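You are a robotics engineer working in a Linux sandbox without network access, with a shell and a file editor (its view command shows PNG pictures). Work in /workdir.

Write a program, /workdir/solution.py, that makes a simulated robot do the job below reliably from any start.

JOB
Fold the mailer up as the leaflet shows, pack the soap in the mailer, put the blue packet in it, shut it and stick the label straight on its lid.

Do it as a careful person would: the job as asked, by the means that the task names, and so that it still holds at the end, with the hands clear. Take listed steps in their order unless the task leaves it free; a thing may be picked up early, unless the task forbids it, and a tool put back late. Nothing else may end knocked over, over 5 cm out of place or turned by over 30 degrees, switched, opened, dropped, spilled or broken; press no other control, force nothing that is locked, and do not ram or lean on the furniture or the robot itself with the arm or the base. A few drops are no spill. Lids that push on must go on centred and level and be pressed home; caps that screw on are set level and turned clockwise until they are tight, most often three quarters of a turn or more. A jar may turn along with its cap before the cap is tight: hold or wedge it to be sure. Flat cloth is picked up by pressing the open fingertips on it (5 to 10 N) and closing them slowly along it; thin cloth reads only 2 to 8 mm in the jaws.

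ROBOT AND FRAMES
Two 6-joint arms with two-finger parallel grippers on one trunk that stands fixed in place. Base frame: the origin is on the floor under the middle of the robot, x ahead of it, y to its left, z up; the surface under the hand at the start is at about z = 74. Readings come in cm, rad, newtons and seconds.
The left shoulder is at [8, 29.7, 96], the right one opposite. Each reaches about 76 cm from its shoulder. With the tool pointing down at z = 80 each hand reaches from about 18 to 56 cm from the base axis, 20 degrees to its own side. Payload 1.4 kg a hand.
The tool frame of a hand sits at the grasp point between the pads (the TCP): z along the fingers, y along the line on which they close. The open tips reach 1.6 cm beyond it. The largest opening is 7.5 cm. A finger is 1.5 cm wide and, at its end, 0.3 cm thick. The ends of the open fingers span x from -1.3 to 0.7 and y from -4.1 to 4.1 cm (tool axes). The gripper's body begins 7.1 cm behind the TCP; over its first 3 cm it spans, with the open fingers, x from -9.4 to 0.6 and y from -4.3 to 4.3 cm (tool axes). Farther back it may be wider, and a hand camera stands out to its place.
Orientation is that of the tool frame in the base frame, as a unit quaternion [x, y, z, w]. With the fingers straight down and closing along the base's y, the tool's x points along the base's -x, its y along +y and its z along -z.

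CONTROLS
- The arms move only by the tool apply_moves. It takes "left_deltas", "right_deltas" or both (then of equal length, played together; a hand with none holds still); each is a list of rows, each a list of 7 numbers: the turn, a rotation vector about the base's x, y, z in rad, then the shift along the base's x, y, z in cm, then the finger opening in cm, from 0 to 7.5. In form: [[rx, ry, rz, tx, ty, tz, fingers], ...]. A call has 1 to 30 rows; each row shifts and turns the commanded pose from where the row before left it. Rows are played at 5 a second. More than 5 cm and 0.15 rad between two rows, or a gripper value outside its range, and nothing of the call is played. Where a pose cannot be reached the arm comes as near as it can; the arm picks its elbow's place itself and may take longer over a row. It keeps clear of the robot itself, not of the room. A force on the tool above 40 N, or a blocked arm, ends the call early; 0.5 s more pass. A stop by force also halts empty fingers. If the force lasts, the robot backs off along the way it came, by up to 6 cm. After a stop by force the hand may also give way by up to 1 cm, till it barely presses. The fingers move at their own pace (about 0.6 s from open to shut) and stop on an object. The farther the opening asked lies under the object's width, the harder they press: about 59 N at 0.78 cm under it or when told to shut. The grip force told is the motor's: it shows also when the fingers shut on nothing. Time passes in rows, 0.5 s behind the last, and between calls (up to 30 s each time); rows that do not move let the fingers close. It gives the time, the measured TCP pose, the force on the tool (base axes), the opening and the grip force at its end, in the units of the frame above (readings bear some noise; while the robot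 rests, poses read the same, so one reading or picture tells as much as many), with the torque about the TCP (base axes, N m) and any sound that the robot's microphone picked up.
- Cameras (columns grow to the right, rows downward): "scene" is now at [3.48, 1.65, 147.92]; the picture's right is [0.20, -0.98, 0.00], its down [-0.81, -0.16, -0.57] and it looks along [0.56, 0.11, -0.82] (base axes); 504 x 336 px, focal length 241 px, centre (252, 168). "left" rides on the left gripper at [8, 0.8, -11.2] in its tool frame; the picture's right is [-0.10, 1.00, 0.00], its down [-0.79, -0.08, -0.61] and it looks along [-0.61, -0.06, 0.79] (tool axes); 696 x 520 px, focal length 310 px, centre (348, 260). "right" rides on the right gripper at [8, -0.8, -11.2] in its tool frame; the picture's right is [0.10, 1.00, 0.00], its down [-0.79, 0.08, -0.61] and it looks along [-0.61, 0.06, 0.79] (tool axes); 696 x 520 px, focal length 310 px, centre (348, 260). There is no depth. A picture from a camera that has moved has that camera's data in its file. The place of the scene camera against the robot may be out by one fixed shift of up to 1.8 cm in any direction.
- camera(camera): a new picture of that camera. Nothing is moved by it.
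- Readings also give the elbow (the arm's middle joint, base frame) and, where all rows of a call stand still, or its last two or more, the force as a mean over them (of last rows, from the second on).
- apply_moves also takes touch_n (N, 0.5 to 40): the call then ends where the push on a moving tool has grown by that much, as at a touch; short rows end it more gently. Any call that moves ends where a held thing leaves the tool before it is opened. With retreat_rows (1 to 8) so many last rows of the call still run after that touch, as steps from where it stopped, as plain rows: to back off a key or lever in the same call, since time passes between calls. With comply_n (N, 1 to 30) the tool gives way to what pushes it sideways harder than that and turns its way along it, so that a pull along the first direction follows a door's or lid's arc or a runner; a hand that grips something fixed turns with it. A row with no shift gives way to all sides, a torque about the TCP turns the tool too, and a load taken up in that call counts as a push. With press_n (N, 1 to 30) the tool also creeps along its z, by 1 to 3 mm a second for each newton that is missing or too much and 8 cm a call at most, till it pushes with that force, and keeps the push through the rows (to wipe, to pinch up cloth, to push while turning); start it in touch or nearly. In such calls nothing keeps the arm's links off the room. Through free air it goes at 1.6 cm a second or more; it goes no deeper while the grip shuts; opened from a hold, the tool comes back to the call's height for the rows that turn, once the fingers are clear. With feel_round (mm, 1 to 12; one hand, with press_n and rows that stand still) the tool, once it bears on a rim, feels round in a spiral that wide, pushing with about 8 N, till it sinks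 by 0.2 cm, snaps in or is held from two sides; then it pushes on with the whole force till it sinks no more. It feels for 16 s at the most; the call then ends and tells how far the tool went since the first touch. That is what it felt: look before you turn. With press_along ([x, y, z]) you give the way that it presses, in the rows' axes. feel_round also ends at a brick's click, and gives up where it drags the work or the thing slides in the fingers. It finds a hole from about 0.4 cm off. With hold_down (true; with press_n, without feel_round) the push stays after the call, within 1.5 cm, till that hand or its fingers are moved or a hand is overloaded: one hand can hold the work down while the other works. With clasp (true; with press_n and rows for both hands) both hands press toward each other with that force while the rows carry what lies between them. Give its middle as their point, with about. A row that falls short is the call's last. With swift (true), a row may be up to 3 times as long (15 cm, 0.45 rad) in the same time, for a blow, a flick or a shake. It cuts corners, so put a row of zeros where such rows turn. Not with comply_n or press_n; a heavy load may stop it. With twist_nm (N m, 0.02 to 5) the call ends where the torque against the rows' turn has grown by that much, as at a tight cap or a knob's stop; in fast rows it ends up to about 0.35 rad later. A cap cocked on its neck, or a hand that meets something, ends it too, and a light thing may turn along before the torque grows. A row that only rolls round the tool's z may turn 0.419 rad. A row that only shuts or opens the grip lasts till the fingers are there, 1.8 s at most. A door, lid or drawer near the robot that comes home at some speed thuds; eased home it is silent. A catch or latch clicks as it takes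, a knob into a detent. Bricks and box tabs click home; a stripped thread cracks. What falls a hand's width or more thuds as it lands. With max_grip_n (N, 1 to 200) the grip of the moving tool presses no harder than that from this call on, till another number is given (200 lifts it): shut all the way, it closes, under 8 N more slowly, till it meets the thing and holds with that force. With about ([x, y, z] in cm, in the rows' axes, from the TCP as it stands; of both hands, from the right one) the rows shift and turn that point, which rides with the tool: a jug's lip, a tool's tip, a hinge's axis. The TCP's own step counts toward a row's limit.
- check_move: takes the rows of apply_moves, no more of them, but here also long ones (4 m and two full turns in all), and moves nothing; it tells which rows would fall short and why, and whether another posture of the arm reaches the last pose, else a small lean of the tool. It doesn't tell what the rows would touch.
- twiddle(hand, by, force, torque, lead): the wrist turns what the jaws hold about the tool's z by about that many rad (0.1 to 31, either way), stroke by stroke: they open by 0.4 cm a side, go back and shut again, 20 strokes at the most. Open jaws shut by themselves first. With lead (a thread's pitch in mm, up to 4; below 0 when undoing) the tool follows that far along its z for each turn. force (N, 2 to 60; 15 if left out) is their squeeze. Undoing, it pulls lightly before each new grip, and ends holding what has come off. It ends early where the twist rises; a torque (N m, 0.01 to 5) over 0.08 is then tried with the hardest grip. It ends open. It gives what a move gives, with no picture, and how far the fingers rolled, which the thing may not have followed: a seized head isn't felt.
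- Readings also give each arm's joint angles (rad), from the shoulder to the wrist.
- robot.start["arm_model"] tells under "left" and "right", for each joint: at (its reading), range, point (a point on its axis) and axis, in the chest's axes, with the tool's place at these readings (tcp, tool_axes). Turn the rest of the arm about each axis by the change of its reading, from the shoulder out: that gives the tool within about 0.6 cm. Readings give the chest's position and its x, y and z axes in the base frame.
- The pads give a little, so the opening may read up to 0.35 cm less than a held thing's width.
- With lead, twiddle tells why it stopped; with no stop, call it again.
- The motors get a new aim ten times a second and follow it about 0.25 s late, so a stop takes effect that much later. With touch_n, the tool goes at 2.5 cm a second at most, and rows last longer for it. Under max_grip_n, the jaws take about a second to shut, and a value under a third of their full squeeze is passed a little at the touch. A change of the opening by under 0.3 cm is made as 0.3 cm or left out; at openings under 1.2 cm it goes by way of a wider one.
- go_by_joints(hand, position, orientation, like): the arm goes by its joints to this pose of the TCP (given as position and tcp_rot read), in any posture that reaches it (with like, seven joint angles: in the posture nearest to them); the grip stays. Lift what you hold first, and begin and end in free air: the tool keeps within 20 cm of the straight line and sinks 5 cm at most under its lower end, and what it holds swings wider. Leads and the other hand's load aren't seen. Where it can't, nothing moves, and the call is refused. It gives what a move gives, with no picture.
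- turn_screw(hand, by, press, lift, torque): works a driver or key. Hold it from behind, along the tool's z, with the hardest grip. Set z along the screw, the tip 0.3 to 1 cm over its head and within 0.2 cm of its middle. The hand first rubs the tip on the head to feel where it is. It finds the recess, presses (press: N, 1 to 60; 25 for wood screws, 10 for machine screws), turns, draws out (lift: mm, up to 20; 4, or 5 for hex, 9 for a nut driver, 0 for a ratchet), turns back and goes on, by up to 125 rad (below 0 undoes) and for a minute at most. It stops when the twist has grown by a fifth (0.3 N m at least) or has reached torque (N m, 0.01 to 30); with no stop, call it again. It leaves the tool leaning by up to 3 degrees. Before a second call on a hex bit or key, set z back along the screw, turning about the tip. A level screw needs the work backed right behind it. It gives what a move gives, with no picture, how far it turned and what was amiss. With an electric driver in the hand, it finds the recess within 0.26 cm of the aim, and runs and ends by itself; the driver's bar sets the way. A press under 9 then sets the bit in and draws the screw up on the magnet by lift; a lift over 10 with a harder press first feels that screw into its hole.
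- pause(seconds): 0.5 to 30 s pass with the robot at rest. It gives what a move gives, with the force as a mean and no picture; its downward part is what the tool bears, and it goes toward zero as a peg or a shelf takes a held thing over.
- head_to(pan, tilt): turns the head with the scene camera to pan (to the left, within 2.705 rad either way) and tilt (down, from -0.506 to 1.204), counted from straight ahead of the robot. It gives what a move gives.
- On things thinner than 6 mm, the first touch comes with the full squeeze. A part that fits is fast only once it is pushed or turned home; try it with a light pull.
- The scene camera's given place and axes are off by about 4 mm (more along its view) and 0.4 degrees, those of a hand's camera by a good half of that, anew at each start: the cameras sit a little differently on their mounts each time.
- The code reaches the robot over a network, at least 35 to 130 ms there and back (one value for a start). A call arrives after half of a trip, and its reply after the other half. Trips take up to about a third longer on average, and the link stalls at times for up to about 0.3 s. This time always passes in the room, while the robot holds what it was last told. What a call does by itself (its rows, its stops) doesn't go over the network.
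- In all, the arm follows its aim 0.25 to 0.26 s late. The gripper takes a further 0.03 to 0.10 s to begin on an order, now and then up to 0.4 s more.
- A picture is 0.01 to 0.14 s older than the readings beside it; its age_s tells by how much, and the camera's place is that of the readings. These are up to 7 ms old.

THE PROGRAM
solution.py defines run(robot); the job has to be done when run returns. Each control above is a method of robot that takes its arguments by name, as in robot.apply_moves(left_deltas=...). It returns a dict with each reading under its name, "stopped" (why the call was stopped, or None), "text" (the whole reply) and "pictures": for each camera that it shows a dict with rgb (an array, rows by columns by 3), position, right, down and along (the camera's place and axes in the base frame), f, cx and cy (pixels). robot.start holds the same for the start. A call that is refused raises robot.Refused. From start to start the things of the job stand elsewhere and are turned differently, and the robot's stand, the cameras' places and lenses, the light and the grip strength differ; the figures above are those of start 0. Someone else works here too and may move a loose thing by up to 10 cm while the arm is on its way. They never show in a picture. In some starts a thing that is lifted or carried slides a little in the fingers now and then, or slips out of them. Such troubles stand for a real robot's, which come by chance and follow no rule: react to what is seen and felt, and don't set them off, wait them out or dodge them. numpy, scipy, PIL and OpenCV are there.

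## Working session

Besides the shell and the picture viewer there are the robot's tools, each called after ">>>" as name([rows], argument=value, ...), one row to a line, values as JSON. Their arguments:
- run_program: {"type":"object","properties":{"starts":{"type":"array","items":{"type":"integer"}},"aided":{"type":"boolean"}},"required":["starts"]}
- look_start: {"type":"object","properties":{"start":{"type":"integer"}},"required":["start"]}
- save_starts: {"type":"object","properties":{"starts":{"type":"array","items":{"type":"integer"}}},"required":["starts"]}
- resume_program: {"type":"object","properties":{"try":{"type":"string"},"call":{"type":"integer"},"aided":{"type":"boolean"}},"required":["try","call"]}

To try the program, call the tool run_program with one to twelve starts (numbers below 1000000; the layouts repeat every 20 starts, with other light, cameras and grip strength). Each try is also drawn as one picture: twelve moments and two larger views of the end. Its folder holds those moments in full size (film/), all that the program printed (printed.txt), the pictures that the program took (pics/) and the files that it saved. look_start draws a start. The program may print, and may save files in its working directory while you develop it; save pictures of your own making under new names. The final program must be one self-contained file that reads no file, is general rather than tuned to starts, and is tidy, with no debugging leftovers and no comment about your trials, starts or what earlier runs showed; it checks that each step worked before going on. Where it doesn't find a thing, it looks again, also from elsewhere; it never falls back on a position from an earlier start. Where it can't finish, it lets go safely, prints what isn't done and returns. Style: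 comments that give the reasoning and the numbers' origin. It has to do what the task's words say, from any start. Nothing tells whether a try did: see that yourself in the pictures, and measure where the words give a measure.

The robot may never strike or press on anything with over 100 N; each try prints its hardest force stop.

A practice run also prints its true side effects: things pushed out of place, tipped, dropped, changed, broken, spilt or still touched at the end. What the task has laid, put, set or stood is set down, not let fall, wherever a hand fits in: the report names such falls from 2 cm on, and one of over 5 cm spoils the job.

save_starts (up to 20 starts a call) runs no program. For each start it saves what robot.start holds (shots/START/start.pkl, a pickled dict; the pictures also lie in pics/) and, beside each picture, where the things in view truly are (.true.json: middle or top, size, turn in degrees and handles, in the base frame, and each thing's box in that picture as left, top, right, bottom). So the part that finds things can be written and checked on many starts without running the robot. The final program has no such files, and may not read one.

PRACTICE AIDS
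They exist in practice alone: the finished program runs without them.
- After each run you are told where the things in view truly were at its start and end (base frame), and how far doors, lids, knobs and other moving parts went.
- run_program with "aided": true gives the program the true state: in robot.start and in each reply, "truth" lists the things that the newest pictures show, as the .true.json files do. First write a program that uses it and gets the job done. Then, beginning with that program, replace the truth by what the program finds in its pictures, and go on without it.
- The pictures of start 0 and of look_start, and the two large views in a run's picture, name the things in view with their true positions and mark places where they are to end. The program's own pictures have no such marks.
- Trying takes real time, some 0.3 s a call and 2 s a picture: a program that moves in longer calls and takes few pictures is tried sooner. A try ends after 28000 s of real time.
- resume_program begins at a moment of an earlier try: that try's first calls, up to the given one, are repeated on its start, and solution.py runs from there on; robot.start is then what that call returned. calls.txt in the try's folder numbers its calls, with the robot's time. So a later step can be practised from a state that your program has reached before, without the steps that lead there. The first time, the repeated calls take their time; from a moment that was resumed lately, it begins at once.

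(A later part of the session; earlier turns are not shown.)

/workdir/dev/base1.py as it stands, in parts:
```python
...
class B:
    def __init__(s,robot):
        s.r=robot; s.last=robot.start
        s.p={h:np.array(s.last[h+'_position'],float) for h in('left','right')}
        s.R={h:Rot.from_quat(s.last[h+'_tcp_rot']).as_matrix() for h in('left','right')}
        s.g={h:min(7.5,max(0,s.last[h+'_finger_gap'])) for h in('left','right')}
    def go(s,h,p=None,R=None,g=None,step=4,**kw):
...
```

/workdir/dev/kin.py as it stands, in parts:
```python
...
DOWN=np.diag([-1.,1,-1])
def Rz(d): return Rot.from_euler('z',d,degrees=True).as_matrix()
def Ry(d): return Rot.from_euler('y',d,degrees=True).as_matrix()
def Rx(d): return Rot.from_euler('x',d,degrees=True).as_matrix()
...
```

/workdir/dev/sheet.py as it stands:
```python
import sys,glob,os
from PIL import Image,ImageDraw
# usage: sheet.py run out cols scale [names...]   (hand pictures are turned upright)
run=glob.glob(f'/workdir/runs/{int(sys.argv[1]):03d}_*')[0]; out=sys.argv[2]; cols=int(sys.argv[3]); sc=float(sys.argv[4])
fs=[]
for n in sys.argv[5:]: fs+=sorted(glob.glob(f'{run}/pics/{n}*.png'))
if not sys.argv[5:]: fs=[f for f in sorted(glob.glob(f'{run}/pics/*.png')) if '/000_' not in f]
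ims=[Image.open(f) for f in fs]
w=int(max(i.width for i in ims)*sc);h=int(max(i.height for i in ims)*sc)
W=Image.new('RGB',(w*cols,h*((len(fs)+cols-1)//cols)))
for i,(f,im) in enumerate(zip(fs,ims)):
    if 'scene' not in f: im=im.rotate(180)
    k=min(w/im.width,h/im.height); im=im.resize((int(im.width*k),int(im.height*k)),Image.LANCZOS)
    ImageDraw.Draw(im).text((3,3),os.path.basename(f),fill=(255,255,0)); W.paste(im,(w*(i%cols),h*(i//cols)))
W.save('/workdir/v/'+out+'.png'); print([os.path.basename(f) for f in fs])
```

View /workdir/v/a.png

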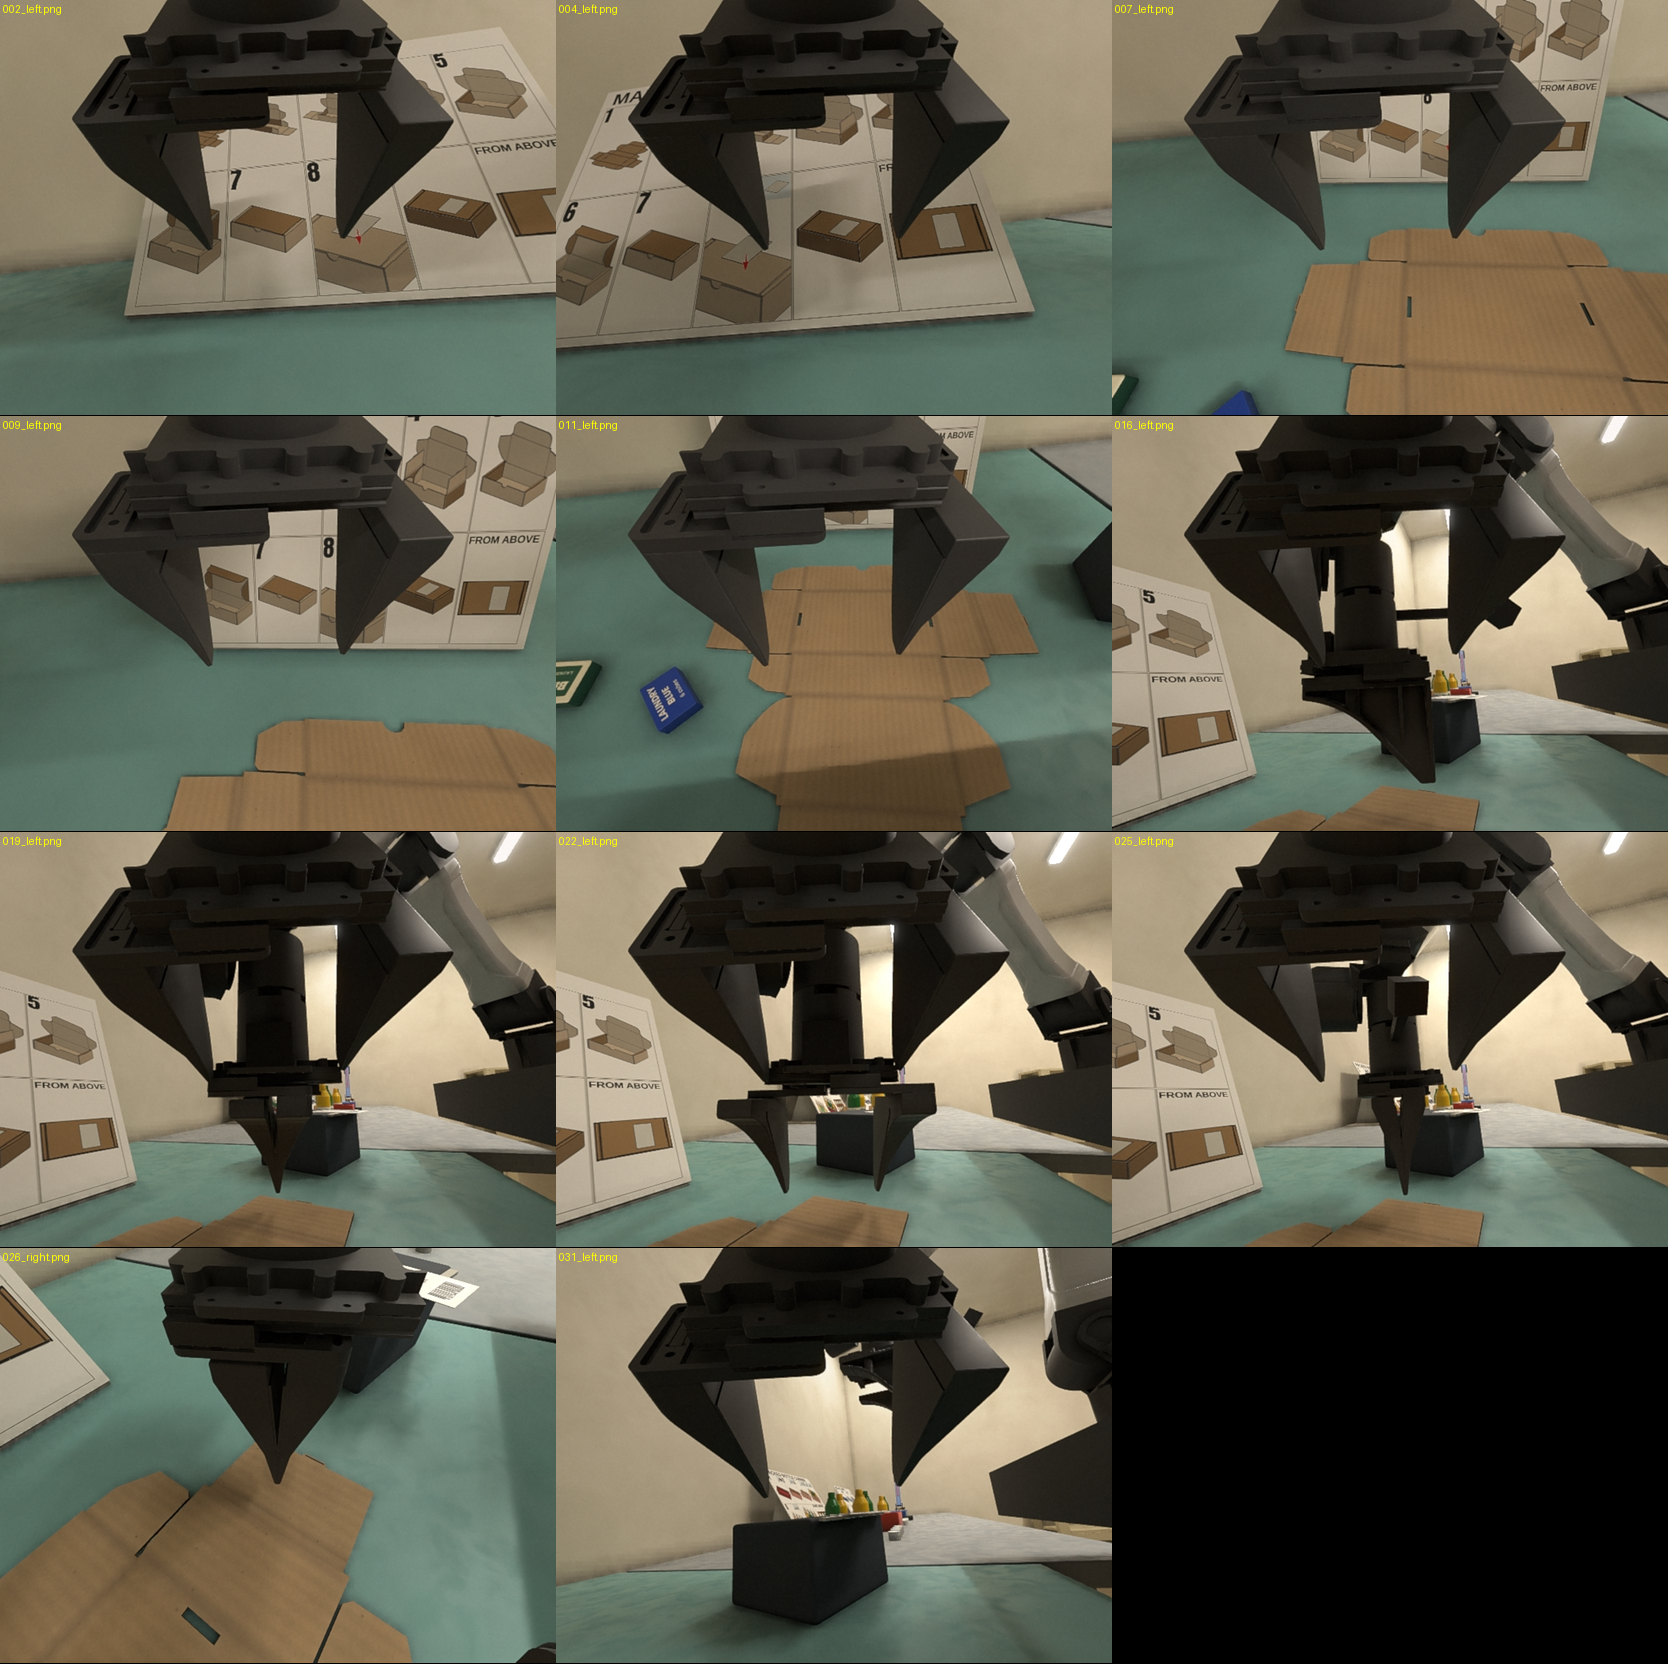

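```bash
cd /workdir && cat > dev/vw.py <<'E'
import numpy as np,cv2,json,glob
from PIL import Image
def load(run,name):
    d=glob.glob(f'/workdir/runs/{run:03d}_*')[0]+'/pics/' if isinstance(run,int) else run
    f=sorted(glob.glob(d+name+'*.png'))[0]
    c=json.load(open(f[:-4]+'.json')); c['rgb']=np.array(Image.open(f).convert('RGB')); return c
def proj(c,P):
    d=np.asarray(P,float)-c['position']; z=d@np.array(c['along'])
    z=np.where(z>0.1,z,1e-3)
    return np.stack([c['cx']+c['f']*(d@np.array(c['right']))/z,c['cy']+c['f']*(d@np.array(c['down']))/z],-1)
def rect(c,o,ux,uy,xr,yr,ppc,grid=1):
    xs=np.arange(xr[0],xr[1],1/ppc);ys=np.arange(yr[1],yr[0],-1/ppc)
    P=np.asarray(o,float)+xs[None,:,None]*np.asarray(ux)+ys[:,None,None]*np.asarray(uy)
    uv=proj(c,P).astype(np.float32)-0.5
    im=cv2.remap(c['rgb'],uv[...,0],uv[...,1],cv2.INTER_CUBIC)
    if grid:
        ov=im.copy()
        for x in range(int(np.ceil(xr[0])),int(xr[1])+1,grid):
            u=int(round((x-xr[0])*ppc)); cv2.line(ov,(u,0),(u,im.shape[0]),(255,255,0) if x%5==0 else (255,255,255),1)
        for y in range(int(np.ceil(yr[0])),int(yr[1])+1,grid):
            v=int(round((yr[1]-y)*ppc)); cv2.line(ov,(0,v),(im.shape[1],v),(255,255,0) if y%5==0 else (255,255,255),1)
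        im=cv2.addWeighted(im,0.75,ov,0.25,0)
        for x in range(int(np.ceil(xr[0])),int(xr[1])+1):
            if x%5==0: cv2.putText(im,str(x),(int((x-xr[0])*ppc)+2,12),0,0.4,(255,255,0))
        for y in range(int(np.ceil(yr[0])),int(yr[1])+1):
            if y%5==0: cv2.putText(im,str(y),(2,int((yr[1]-y)*ppc)-2),0,0.4,(255,255,0))
    return im
def save(im,n): Image.fromarray(im).save(f'/workdir/v/{n}.png')
E
cat > /tmp/a.py <<'E'
import sys;sys.path.insert(0,'/workdir/dev')
from vw import *;from kin import *
R=Rz(81)
ims=[rect(load(4,n),[39.9,10.6,74.3],R[:,0],R[:,1],(-22,22),(-12,27),19) for n in('007','011')]
save(np.hstack(ims),'a')
ims=[]
for n,p,yaw,ax in(('016',[35.92,-5.9,78.01],20,0),('019',[38.34,-6.41,77.89],108.2,1),('022',[38.37,-6.31,78],109.5,1),('025',[38.02,-6,77.88],-70,1)):
    c=load(4,n); c['rgb']=(255*(c['rgb']/255.)**0.5).astype(np.uint8); T=Rz(yaw)@DOWN
    ims.append(rect(c,p,T[:,ax],-T[:,2],(-12,12) if ax==0 else (-8,8),(-3,18),24))
save(np.hstack(ims),'b')
E
python3 /tmp/a.py
```

```text
(no output)
```

View /workdir/v/a.png

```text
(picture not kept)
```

View /workdir/v/b.png

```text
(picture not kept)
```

```bash
cd /workdir
cat >> dev/base1.py <<'E'
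    def sync(s,h):
        s.p[h]=np.array(s.last[h+'_position'],float)
    def T(s,tag=''):
        t={x['name']:x for x in s.last['truth']}
        m=t['mailer']
        print('   ',tag,'t',s.last.get('time'),m['centre'],m['yaw'],m['tilt'],{k[7:]:v['now'] for k,v in t.items() if abs(v.get('now',0))>0.5},[l for l in s.last['text'].split('\n') if not l.startswith(('left','right','time','chest','head'))])
        return t
E
cat dev/kin.py dev/base1.py > solution.py; cat >> solution.py <<'E'
def run(robot):
    b=B(robot)
    b.go('left',[25,35,92],DOWN,g=0)
    b.go('right',[25,-35,92],DOWN,g=3)
    b.last=robot.camera(camera='scene')
    t=b.T(); c=np.array(t['mailer']['centre']); c[2]=74; M=Rz(t['mailer']['yaw'])
    W=lambda *p: c+M@np.array(p,float)
    RL=Rz(-60)@Ry(-30)@DOWN
    b.go('left',W(-6,2,5),RL)
    b.go('left',W(-6,2,2.6),RL)
    for z in (2.3,2.0,1.7,1.4,1.1,0.8,0.5): b.go('left',W(-6,2,z),RL)
    b.last=robot.pause(seconds=2); print(b.last['left_position'],b.last['left_ft_force'])
    # right: tool y along mailer y, fingers leaning toward +y
    R0=M@Rz(180)@DOWN
    def tool(lean): return M@Rx(lean)@M.T@R0
    print('x tool',R0[:,0],'y',M.T@R0[:,1])
    def tip(p,lean,g):
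        R=tool(lean); return W(*p)-R@np.array([0,g/2,1.6]),R,g
    b.go('right',*tip((4,-11.5,5),30,3))
    for z in (1,0.7,0.4,0.1,-0.2): b.go('right',*tip((4,-11.5,z),30,3))
    for y in (-11,-10.5,-10,-9.5):
        b.go('right',*tip((4,y,-0.1),30,3)); b.T()
    robot.camera(camera='right')
    for a in (5,10,20,30,45,60,75,90):
        r=4.3 if a<25 else 3.8
        b.go('right',*tip((4,-5.15-r*np.cos(np.radians(a)),r*np.sin(np.radians(a))),min(30,90-a),3)); b.T()
    robot.camera(camera='right');b.last=robot.camera(camera='scene');b.T()
    b.go('right',*tip((4,-8,7),0,5)); b.T()
    b.last=robot.pause(seconds=2); b.T()
    b.last=robot.pause(seconds=10); b.T()
    b.last=robot.camera(camera='scene');b.T()
E
```

```text
(no output)
```

>>> run_program(starts=[3], aided=true)

```text
start 3: the program ran to its end; ended at 49 s after 38 calls; force stops 0; side effects: pk box is still touched; picture: runs/005_start3/film.png
truly, at the start (base frame, cm): mailer middle [37.1, 0.1, 74.1], turned -84.0 degrees; soap middle [57.1, 25.3, 74.9], turned -99.0 degrees; mailer inside top [37.5, 0.1, 74.3], turned -84.0 degrees; blue packet middle [35.8, 36.7, 74.8], turned -66.0 degrees; label middle [54.3, -26.1, 81.5], turned -86.0 degrees; mailer right front ear middle [30.6, -11.9, 74.1], turned to -0.0 degrees (shut 90.0, open 0.0); mailer right outer wall middle [38.3, -11.8, 74.1], turned to -0.0 degrees (shut 90.0, open 0.0); mailer front wall middle [29.3, -0.7, 74.1], turned to 0.0 degrees (shut 90.0, open 0.0); mailer right wall top middle [38.7, -14.8, 74.1], turned to -0.0 degrees (shut 90.0, open 0.0); mailer right inner wall middle [39.0, -17.7, 74.1], turned to 0.0 degrees (shut 90.0, open 0.0); mailer right back ear middle [45.9, -10.2,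 74.1], turned to 0.0 degrees (shut 90.0, open 0.0); mailer left inner wall middle [35.2, 17.9, 74.1], turned to -0.0 degrees (shut 90.0, open 0.0); mailer back wall middle [44.8, 0.9, 74.1], turned to -0.0 degrees (shut 90.0, open 0.0); mailer left wall top middle [35.5, 15.0, 74.1], turned to -0.0 degrees (shut 90.0, open 0.0); mailer left outer wall middle [35.8, 12.0, 74.1], turned to -0.0 degrees (shut 90.0, open 0.0); mailer left front ear middle [28.3, 10.4, 74.1], turned to -0.0 degrees (shut 90.0, open 0.0)
truly, at the end (base frame, cm): mailer middle [37.2, 0.0, 74.1], turned -84.0 degrees; soap middle [57.1, 25.3, 74.9], turned -99.0 degrees; mailer inside top [37.6, 0.0, 74.3], turned -84.0 degrees; blue packet middle [35.8, 36.7, 74.8], turned -66.0 degrees; label middle [54.3, -26.1, 81.5], turned -86.0 degrees; mailer left outer wall middle [35.9, 11.9, 74.1], turned to 0.0 degrees (shut 90.0, open 0.0); mailer left back ear middle [43.6, 11.9, 74.2], turned to 0.0 degrees (shut 90.0, open 0.0); mailer left wall top middle [35.6, 14.9, 74.2], turned to -0.0 degrees (shut 90.0, open 0.0); mailer back wall middle [45.0, 0.8, 74.1], turned to 0.0 degrees (shut 90.0, open 0.0); mailer front wall middle [29.5, -0.9, 74.2], turned to 0.0 degrees (shut 90.0, open 0.0); mailer left front ear middle [28.4, 10.3, 74.2], turned to 0.0 degrees (shut 90.0, open 0.0); mailer left inner wall middle [35.3, 17.7, 74.2], turned to -0.0 degrees (shut 90.0, open 0.0); mailer right front ear middle [30.7, -12.0, 74.2], turned to -0.0 degrees (shut 90.0, open 0.0); mailer left lid wing middle [51.6, 11.6, 74.2], turned to 0.0 degrees (shut 90.0, open 0.0); mailer right outer wall middle [38.4, -12.0, 74.2], turned to -0.0 degrees (shut 90.0, open 0.0); mailer lid middle [52.5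, 1.6, 74.2], turned to -0.0 degrees (shut 90.0, open 0.0)
truly, parts that move: mailer right front ear turns from 90 (shut) to 0 (open) degrees: -0 at the start, -0 to -0 on the way, -0 at the end; mailer right outer wall turns from 90 (shut) to 0 (open) degrees: -0 at the start, -0 to -0 on the way, -0 at the end; mailer front wall turns from 90 (shut) to 0 (open) degrees: 0 at the start, 0 to 0 on the way, 0 at the end; mailer right wall top turns from 90 (shut) to 0 (open) degrees: -0 at the start, -0 to -0 on the way, -0 at the end; mailer right inner wall turns from 90 (shut) to 0 (open) degrees: 0 at the start, 0 to 0 on the way, 0 at the end; mailer right back ear turns from 90 (shut) to 0 (open) degrees: 0 at the start, 0 to 0 on the way, 0 at the end; mailer left inner wall turns from 90 (shut) to 0 (open) degrees: -0 at the start, -0 to -0 on the way, -0 at the end; mailer back wall turns from 90 (shut) to 0 (open) degrees: -0 at the start, -0 to -0 on the way, 0 at the end
1 0.1] [1.2, -0.3, 1.5] 3.04 None
right cmd [26.58 -5.03 76.84] got [26.54, -4.82, 76.72] [0.2 0.1 0. ] [-1.1, 1.2, 0.6] 3.04 None
right cmd [26.58 -5.03 76.54] got [26.51, -4.85, 76.43] [0.1 0.  0.1] [-0.7, -1.3, -0.4] 3.04 None
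right cmd [26.58 -5.03 76.24] got [26.51, -4.86, 76.22] [0.1 0.  0.1] [0.0, 0.0, -0.5] 3.04 None
right cmd [26.58 -5.03 75.94] got [26.51, -4.85, 75.91] [0.1 0.  0.1] [0.2, 1.6, -0.6] 3.04 None
right cmd [27.07 -4.98 76.04] got [27.0, -4.84, 76.01] [ 0.1 -0.1  0.1] [-1.4, -0.3, -0.3] 3.04 None
     t 24.3 [37.1, 0.0, 74.1] -84.0 0 {} []
right cmd [27.57 -4.92 76.04] got [27.56, -4.79, 76.05] [-0.1 -0.   0. ] [-0.1, -0.7, 0.8] 3.04 None
     t 25.1 [37.1, 0.0, 74.1] -84.0 0 {} []
right cmd [28.07 -4.87 76.04] got [28.04, -4.81, 76.01] [-0.1 -0.1 -0.2] [-0.3, -0.8, 0.5] 3.04 None
     t 26.0 [37.1, 0.0, 74.1] -84.0 0 {} []
right cmd [28.57 -4.82 76.04] got [28.5, -4.76, 76.03] [-0.1 -0.   0. ] [-0.2, -0.2, 0.8] 3.04 None
     t 26.8 [37.1, 0.0, 74.1] -84.0 0 {} []
right cmd [28.63 -4.81 76.51] got [28.62, -4.72, 76.43] [-0.  -0.1  0. ] [-0.8, -0.7, -1.4] 3.04 None
     t 27.9 [37.1, 0.0, 74.1] -84.0 0 {} []
right cmd [28.68 -4.81 76.88] got [28.65, -4.73, 76.77] [-0.  -0.1  0. ] [0.3, -0.1, -0.1] 3.04 None
     t 28.7 [37.1, 0.0, 74.1] -84.0 0 {} []
right cmd [28.87 -4.79 77.61] got [28.83, -4.75, 77.4] [-0.  -0.1  0. ] [0.5, 0.2, -1.3] 3.04 None
     t 29.5 [37.1, 0.0, 74.1] -84.0 0 {} []
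right cmd [29.62 -4.71 78.04] got [29.61, -4.65, 77.9] [-0.  -0.2 -0.1] [-0.4, 0.2, -0.5] 3.04 None
     t 30.4 [37.1, 0.0, 74.1] -84.0 0 {} []
right cmd [30.22 -4.65 78.82] got [30.25, -4.7, 78.68] [-0.1 -0.2 -0.1] [0.2, -0.5, -1.2] 3.04 None
     t 31.2 [37.1, 0.0, 74.1] -84.0 0 {} []
right cmd [31.   -4.56 79.43] got [30.95, -4.58, 79.32] [-0.  -0.1  0. ] [-0.5, -0.1, -0.5] 3.04 None
     t 32.1 [37.1, 0.0, 74.1] -84.0 0 {} []
right cmd [32.45 -4.41 79.6 ] got [32.1, -4.39, 79.53] [ 0.2 -3.4  0.1] [-1.2, -1.1, 0.0] 3.04 None
     t 33.2 [37.1, 0.0, 74.1] -84.0 0 {} []
right cmd [33.89 -4.26 79.4 ] got [32.13, -4.36, 79.56] [  1.9 -18.4   0.1] [-0.6, -1.3, -0.7] 3.04 None
     t 34.0 [37.1, 0.0, 74.1] -84.0 0 {} []
     t None [37.1, 0.0, 74.1] -84.0 0 {} ['taken']
right cmd [32.05 -4.45 82.6 ] got [30.3, -4.52, 82.65] [  1.9 -18.3   0.2] [1.0, 1.0, -0.6] 5.04 None
     t 35.1 [37.1, 0.0, 74.1] -84.0 0 {} []
     t 37.8 [37.2, 0.0, 74.1] -84.0 0 {} []
     t 48.4 [37.2, 0.0, 74.1] -84.0 0 {} []
     t None [37.2, 0.0, 74.1] -84.0 0 {} ['taken']
```

```bash
cd /workdir && head -22 runs/005_start3/printed.txt && python3 dev/sheet.py 5 a 3 0.7
```

```text
left cmd [25. 35. 92.] got [24.94, 35.11, 92.1] [0.1 0.1 0.2] [0.1, 0.8, 0.9] 0.0 None
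right cmd [ 25. -35.  92.] got [24.94, -34.95, 91.95] [-0.2  0.2 -0.1] [1.2, -0.4, 0.4] 3.04 None
     t None [37.1, 0.1, 74.1] -84.0 0 {} ['taken']
left cmd [38.46  6.28 79.  ] got [38.6, 6.32, 79.05] [ 0.  -0.   0.6] [-0.2, 0.1, -0.8] 0.0 None
left cmd [38.46  6.28 76.6 ] got [38.61, 6.35, 76.88] [ 0.1 -0.1  0.3] [0.0, -0.4, 1.5] 0.0 None
left cmd [38.46  6.28 76.3 ] got [38.58, 6.32, 76.46] [0.1 0.  0.3] [-1.0, -0.5, 0.9] 0.0 None
left cmd [38.46  6.28 76.  ] got [38.58, 6.36, 76.24] [0.1 0.  0.3] [-0.3, 1.5, 3.0] 0.0 None
left cmd [38.46  6.28 75.7 ] got [38.51, 6.32, 76.13] [0.  0.  0.2] [-2.2, 3.4, 10.4] 0.0 None
left cmd [38.46  6.28 75.4 ] got [38.47, 6.33, 76.01] [-0.3  0.4  0.1] [-5.8, 6.0, 21.8] 0.0 None
left cmd [38.46  6.28 75.1 ] got [38.42, 6.36, 75.9] [-0.2  0.6  0.1] [-7.9, 9.2, 30.9] 0.0 None
left cmd [38.46  6.28 74.8 ] got [38.3, 6.43, 75.59] [-0.1  1.   0.2] [-7.7, 9.7, 30.5] 0.0 None
left cmd [38.46  6.28 74.5 ] got [38.26, 6.44, 75.49] [-0.1  1.1  0.3] [-8.7, 10.1, 35.1] 0.0 None
[38.28, 6.42, 75.48] [-8.2, 10.3, 35.3]
x tool [ 0.10452846 -0.9945219   0.        ] y [-1.20816512e-16 -1.00000000e+00  0.00000000e+00]
right cmd [26.58 -5.03 81.14] got [26.49, -4.81, 81.1] [ 0.2  0.1 -0.1] [0.3, -1.1, -0.1] 3.04 None
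right cmd [26.58 -5.03 77.14] got [26.51, -4.84, 77.07] [0.2 0.1 0.1] [1.2, -0.3, 1.5] 3.04 None
right cmd [26.58 -5.03 76.84] got [26.54, -4.82, 76.72] [0.2 0.1 0. ] [-1.1, 1.2, 0.6] 3.04 None
right cmd [26.58 -5.03 76.54] got [26.51, -4.85, 76.43] [0.1 0.  0.1] [-0.7, -1.3, -0.4] 3.04 None
right cmd [26.58 -5.03 76.24] got [26.51, -4.86, 76.22] [0.1 0.  0.1] [0.0, 0.0, -0.5] 3.04 None
right cmd [26.58 -5.03 75.94] got [26.51, -4.85, 75.91] [0.1 0.  0.1] [0.2, 1.6, -0.6] 3.04 None
right cmd [27.07 -4.98 76.04] got [27.0, -4.84, 76.01] [ 0.1 -0.1  0.1] [-1.4, -0.3, -0.3] 3.04 None
     t 24.3 [37.1, 0.0, 74.1] -84.0 0 {} []
['003_scene.png', '028_right.png', '038_right.png', '039_scene.png', '044_scene.png']
```

View /workdir/v/a.png

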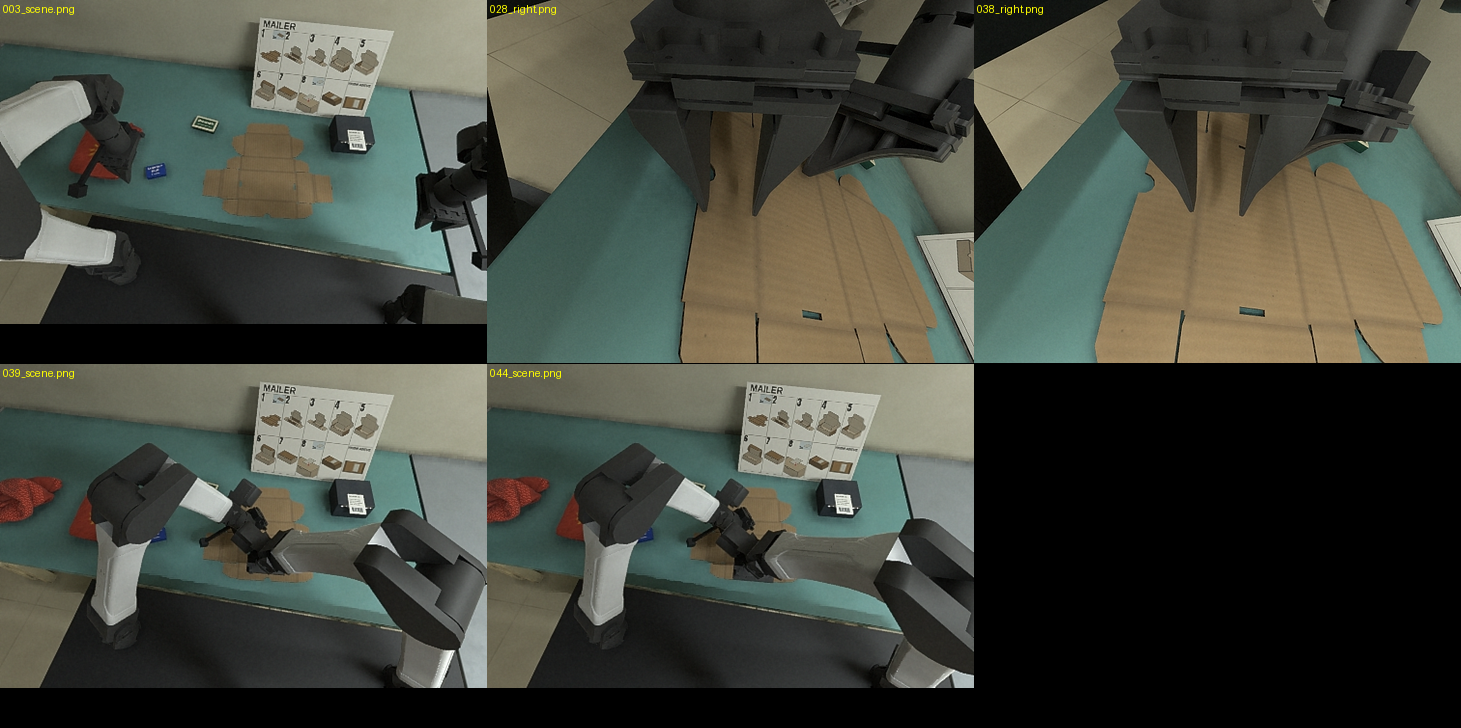

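```bash
cd /workdir && cat >> dev/base1.py <<'E'
    def touch(s,h,d,n=3,step=0.15):
        d=np.array(d,float); k=int(np.ceil(np.linalg.norm(d)/step))
        s.last=s.r.apply_moves(**{h+'_deltas':[[0,0,0,*map(float,d/k),float(s.g[h])]]*k},touch_n=n)
        s.sync(h); print('touch',h,s.p[h],s.last[h+'_ft_force'],s.last['stopped'],s.last['time'])
    def hold(s,h,n=8):
        s.last=s.r.apply_moves(**{h+'_deltas':[[0,0,0,0,0,0,float(s.g[h])]]*5},press_n=n,press_along=[0,0,-1],hold_down=True)
        s.sync(h); print('hold',h,s.p[h],s.last[h+'_ft_force'],s.last['stopped'])
E
cat dev/kin.py dev/base1.py > solution.py; cat >> solution.py <<'E'
def run(robot):
    b=B(robot)
    b.go('left',[25,35,92],DOWN,g=0)
    b.go('right',[25,-35,92],DOWN,g=3)
    b.last=robot.camera(camera='scene')
    t=b.T(); c=np.array(t['mailer']['centre']); c[2]=74; M=Rz(t['mailer']['yaw'])
    W=lambda *p: c+M@np.array(p,float)
    RL=Rz(-70)@Ry(-45)@DOWN
    b.go('left',W(-7,0,3.5),RL)
    b.touch('left',[0,0,-3]); b.hold('left')
    R0=M@Rz(180)@DOWN
    def tool(lean): return M@Rx(lean)@M.T@R0
    dz=0
    def tip(p,lean,g):
        R=tool(lean); return W(*p)-R@np.array([0,g/2,1.6])+[0,0,dz],R,g
    b.go('right',*tip((4,-12,1.5),25,3))
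    b.touch('right',[0,0,-3.5])
    dz=b.p['right'][2]-tip((4,-12,0),25,3)[0][2]; print('dz',dz)
    b.go('right')
    for y in (-11.3,-11,-10.7,-10.4,-10.1,-9.8,-9.5):
        b.go('right',*tip((4,y,0.0),25,3)); b.T()
        if abs(b.last['right_ft_force'][0])>6: break
    robot.camera(camera='right')
    for a in (5,10,20,30,45,60,75,90):
        r=-y-5.15-min(a,45)/45*0.8
        b.go('right',*tip((4,-5.15-r*np.cos(np.radians(a)),r*np.sin(np.radians(a))),min(25,90-a),3)); b.T()
    robot.camera(camera='right')
    b.go('right',*tip((4,-9,7),0,7)); b.T()
    b.last=robot.pause(seconds=2); b.T()
    b.last=robot.pause(seconds=10); b.T()
    b.last=robot.camera(camera='right');b.T()
E
```

```text
(no output)
```

>>> run_program(starts=[3], aided=true)

```text
start 3: the program ran to its end; ended at 42 s after 24 calls; force stops 0; side effects: pk box is still touched; picture: runs/006_start3/film.png
truly, at the start (base frame, cm): mailer middle [37.1, 0.1, 74.1], turned -84.0 degrees; soap middle [57.1, 25.3, 74.9], turned -99.0 degrees; mailer inside top [37.5, 0.1, 74.3], turned -84.0 degrees; blue packet middle [35.8, 36.7, 74.8], turned -66.0 degrees; label middle [54.3, -26.1, 81.5], turned -86.0 degrees; mailer right front ear middle [30.6, -11.9, 74.1], turned to -0.0 degrees (shut 90.0, open 0.0); mailer right outer wall middle [38.3, -11.8, 74.1], turned to -0.0 degrees (shut 90.0, open 0.0); mailer front wall middle [29.3, -0.7, 74.1], turned to 0.0 degrees (shut 90.0, open 0.0); mailer right wall top middle [38.7, -14.8, 74.1], turned to -0.0 degrees (shut 90.0, open 0.0); mailer right inner wall middle [39.0, -17.7, 74.1], turned to 0.0 degrees (shut 90.0, open 0.0); mailer right back ear middle [45.9, -10.2, 74.1], turned to 0.0 degrees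 (shut 90.0, open 0.0); mailer left inner wall middle [35.2, 17.9, 74.1], turned to -0.0 degrees (shut 90.0, open 0.0); mailer back wall middle [44.8, 0.9, 74.1], turned to -0.0 degrees (shut 90.0, open 0.0); mailer left wall top middle [35.5, 15.0, 74.1], turned to -0.0 degrees (shut 90.0, open 0.0); mailer left outer wall middle [35.8, 12.0, 74.1], turned to -0.0 degrees (shut 90.0, open 0.0); mailer left front ear middle [28.3, 10.4, 74.1], turned to -0.0 degrees (shut 90.0, open 0.0)
truly, at the end (base frame, cm): mailer middle [37.4, -0.3, 74.1], turned -84.0 degrees; soap middle [57.1, 25.3, 74.9], turned -99.0 degrees; mailer inside top [37.8, -0.2, 74.3], turned -84.0 degrees; blue packet middle [35.8, 36.7, 74.8], turned -66.0 degrees; label middle [54.3, -26.1, 81.5], turned -86.0 degrees; mailer left outer wall middle [36.1, 11.7, 74.2], turned to 0.0 degrees (shut 90.0, open 0.0); mailer left back ear middle [43.8, 11.7, 74.2], turned to 0.0 degrees (shut 90.0, open 0.0); mailer back wall middle [45.1, 0.6, 74.2], turned to 0.0 degrees (shut 90.0, open 0.0); mailer left wall top middle [35.8, 14.6, 74.2], turned to -0.0 degrees (shut 90.0, open 0.0); mailer front wall middle [29.6, -1.1, 74.2], turned to 0.0 degrees (shut 90.0, open 0.0); mailer right front ear middle [30.9, -12.2, 74.2], turned to 0.0 degrees (shut 90.0, open 0.0); mailer left front ear middle [28.6, 10.1, 74.2], turned to 0.0 degrees (shut 90.0, open 0.0); mailer left inner wall middle [35.5, 17.5, 74.2], turned to -0.0 degrees (shut 90.0, open 0.0); mailer left lid wing middle [51.7, 11.4, 74.2], turned to 0.0 degrees (shut 90.0, open 0.0); mailer right outer wall middle [38.6, -12.2, 74.2], turned to 0.0 degrees (shut 90.0, open 0.0); mailer lid middle [52.7, 1.4, 74.2], turned to -0.0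 degrees (shut 90.0, open 0.0)
truly, parts that move: mailer right front ear turns from 90 (shut) to 0 (open) degrees: -0 at the start, -0 to -0 on the way, 0 at the end; mailer right outer wall turns from 90 (shut) to 0 (open) degrees: -0 at the start, -0 to -0 on the way, 0 at the end; mailer front wall turns from 90 (shut) to 0 (open) degrees: 0 at the start, 0 to 0 on the way, 0 at the end; mailer right wall top turns from 90 (shut) to 0 (open) degrees: -0 at the start, -0 to -0 on the way, -0 at the end; mailer right inner wall turns from 90 (shut) to 0 (open) degrees: 0 at the start, 0 to 0 on the way, 0 at the end; mailer right back ear turns from 90 (shut) to 0 (open) degrees: 0 at the start, 0 to 0 on the way, 0 at the end; mailer left inner wall turns from 90 (shut) to 0 (open) degrees: -0 at the start, -0 to -0 on the way, -0 at the end; mailer back wall turns from 90 (shut) to 0 (open) degrees: -0 at the start, -0 to -0 on the way, 0 at the end
97] [-0.2  0.2 -0.1] [0.9, -0.1, 0.4] 3.04 None
     t None [37.1, 0.1, 74.1] -84.0 0 {} ['taken']
left cmd [36.37  7.06 77.5 ] got [36.3, 6.89, 77.55] [ 0.2 -0.   0.2] [-1.0, 0.4, 0.7] 0.0 None
touch left [36.41  6.98 76.19] [-0.3, 0.4, -0.6] stopped in row 11 (left hand): the force on the tool changed by as much as was asked; the commanded pose now lies on the row's line, as far along as the tool got 9.5
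hold left [37.09  6.37 76.06] [0.1, -0.1, 4.5] None
right cmd [26.26 -5.06 77.58] got [26.12, -5.0, 77.42] [ 0.2 -0.1 -0.3] [0.3, 0.8, 1.2] 3.04 None
touch right [26.27 -4.98 75.64] [-0.6, 0.0, 1.0] stopped in row 15 (right hand): the force on the tool changed by as much as was asked; the commanded pose now lies on the row's line, as far along as the tool got 18.0
dz -0.4440198518696832
right cmd [26.27 -4.98 75.64] got [26.27, -4.98, 75.64] [ 0.1 -0.4 -0.2] [-0.3, -1.2, 0.3] 3.04 None
right cmd [26.96 -4.99 75.64] got [26.42, -5.08, 75.59] [-0.1  1.1 -0.4] [-10.1, 0.8, 12.8] 3.05 None
     t 19.8 [37.4, -0.3, 74.1] -84.0 0 {} []
right cmd [27.07 -4.98 76.17] got [26.84, -5.12, 75.91] [-0.   0.5 -0.4] [0.1, 1.0, -0.8] 3.04 None
     t 20.9 [37.4, -0.3, 74.1] -84.0 0 {} []
right cmd [27.23 -4.96 76.68] got [27.14, -4.99, 76.49] [-0.   0.1 -0.3] [-0.2, -1.3, -0.5] 3.04 None
     t 21.7 [37.4, -0.3, 74.1] -84.0 0 {} []
right cmd [27.66 -4.91 77.62] got [27.69, -4.97, 77.46] [ 0.1 -0.2 -0.3] [-0.3, 0.5, -0.5] 3.04 None
     t 22.5 [37.4, -0.3, 74.1] -84.0 0 {} []
right cmd [28.24 -4.85 78.45] got [28.2, -4.83, 78.31] [-0.1 -0.3 -0.3] [0.4, 0.8, -1.9] 3.04 None
     t 23.4 [37.4, -0.3, 74.1] -84.0 0 {} []
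right cmd [29.31 -4.74 79.42] got [29.28, -4.77, 79.22] [-0.2 -0.4 -0.2] [-0.9, -0.9, 0.3] 3.04 None
     t 24.2 [37.4, -0.3, 74.1] -84.0 0 {} []
right cmd [30.42 -4.62 80.27] got [30.4, -4.64, 80.0] [-0.3 -0.5 -0.4] [-1.0, -0.4, -1.3] 3.04 None
     t 25.1 [37.4, -0.3, 74.1] -84.0 0 {} []
right cmd [32.05 -4.45 80.66] got [32.07, -4.64, 80.66] [-0.2 -0.4 -0.3] [0.0, 0.4, -0.7] 3.04 None
     t 26.2 [37.4, -0.3, 74.1] -84.0 0 {} []
right cmd [33.89 -4.26 80.51] got [32.3, -5.12, 80.63] [-1.7  3.9  1.8] [-8.1, -3.8, 1.5] 2.98 None
     t 27.3 [37.4, -0.3, 74.1] -84.0 0 {} []
right cmd [32.05 -4.45 82.16] got [30.18, -5.73, 81.99] [-2.7  5.2  1. ] [-4.1, -2.4, -2.6] 6.92 None
     t 28.8 [37.4, -0.3, 74.1] -84.0 0 {} []
     t 31.5 [37.4, -0.3, 74.1] -84.0 0 {} []
     t 42.1 [37.4, -0.3, 74.1] -84.0 0 {} []
     t None [37.4, -0.3, 74.1] -84.0 0 {} ['taken']
```

```bash
cd /workdir && head -20 runs/006_start3/printed.txt && python3 dev/sheet.py 6 a 3 0.7 0[1-9]
```

```text
left cmd [25. 35. 92.] got [24.98, 35.19, 92.06] [0.1 0.1 0.1] [-0.4, 0.7, 1.0] 0.0 None
right cmd [ 25. -35.  92.] got [24.99, -34.99, 91.97] [-0.2  0.2 -0.1] [0.9, -0.1, 0.4] 3.04 None
     t None [37.1, 0.1, 74.1] -84.0 0 {} ['taken']
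left cmd [36.37  7.06 77.5 ] got [36.3, 6.89, 77.55] [ 0.2 -0.   0.2] [-1.0, 0.4, 0.7] 0.0 None
touch left [36.41  6.98 76.19] [-0.3, 0.4, -0.6] stopped in row 11 (left hand): the force on the tool changed by as much as was asked; the commanded pose now lies on the row's line, as far along as the tool got 9.5
hold left [37.09  6.37 76.06] [0.1, -0.1, 4.5] None
right cmd [26.26 -5.06 77.58] got [26.12, -5.0, 77.42] [ 0.2 -0.1 -0.3] [0.3, 0.8, 1.2] 3.04 None
touch right [26.27 -4.98 75.64] [-0.6, 0.0, 1.0] stopped in row 15 (right hand): the force on the tool changed by as much as was asked; the commanded pose now lies on the row's line, as far along as the tool got 18.0
dz -0.4440198518696832
right cmd [26.27 -4.98 75.64] got [26.27, -4.98, 75.64] [ 0.1 -0.4 -0.2] [-0.3, -1.2, 0.3] 3.04 None
right cmd [26.96 -4.99 75.64] got [26.42, -5.08, 75.59] [-0.1  1.1 -0.4] [-10.1, 0.8, 12.8] 3.05 None
     t 19.8 [37.4, -0.3, 74.1] -84.0 0 {} []
right cmd [27.07 -4.98 76.17] got [26.84, -5.12, 75.91] [-0.   0.5 -0.4] [0.1, 1.0, -0.8] 3.04 None
     t 20.9 [37.4, -0.3, 74.1] -84.0 0 {} []
right cmd [27.23 -4.96 76.68] got [27.14, -4.99, 76.49] [-0.   0.1 -0.3] [-0.2, -1.3, -0.5] 3.04 None
     t 21.7 [37.4, -0.3, 74.1] -84.0 0 {} []
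right cmd [27.66 -4.91 77.62] got [27.69, -4.97, 77.46] [ 0.1 -0.2 -0.3] [-0.3, 0.5, -0.5] 3.04 None
     t 22.5 [37.4, -0.3, 74.1] -84.0 0 {} []
right cmd [28.24 -4.85 78.45] got [28.2, -4.83, 78.31] [-0.1 -0.3 -0.3] [0.4, 0.8, -1.9] 3.04 None
     t 23.4 [37.4, -0.3, 74.1] -84.0 0 {} []
['013_right.png', '023_right.png', '029_right.png']
```

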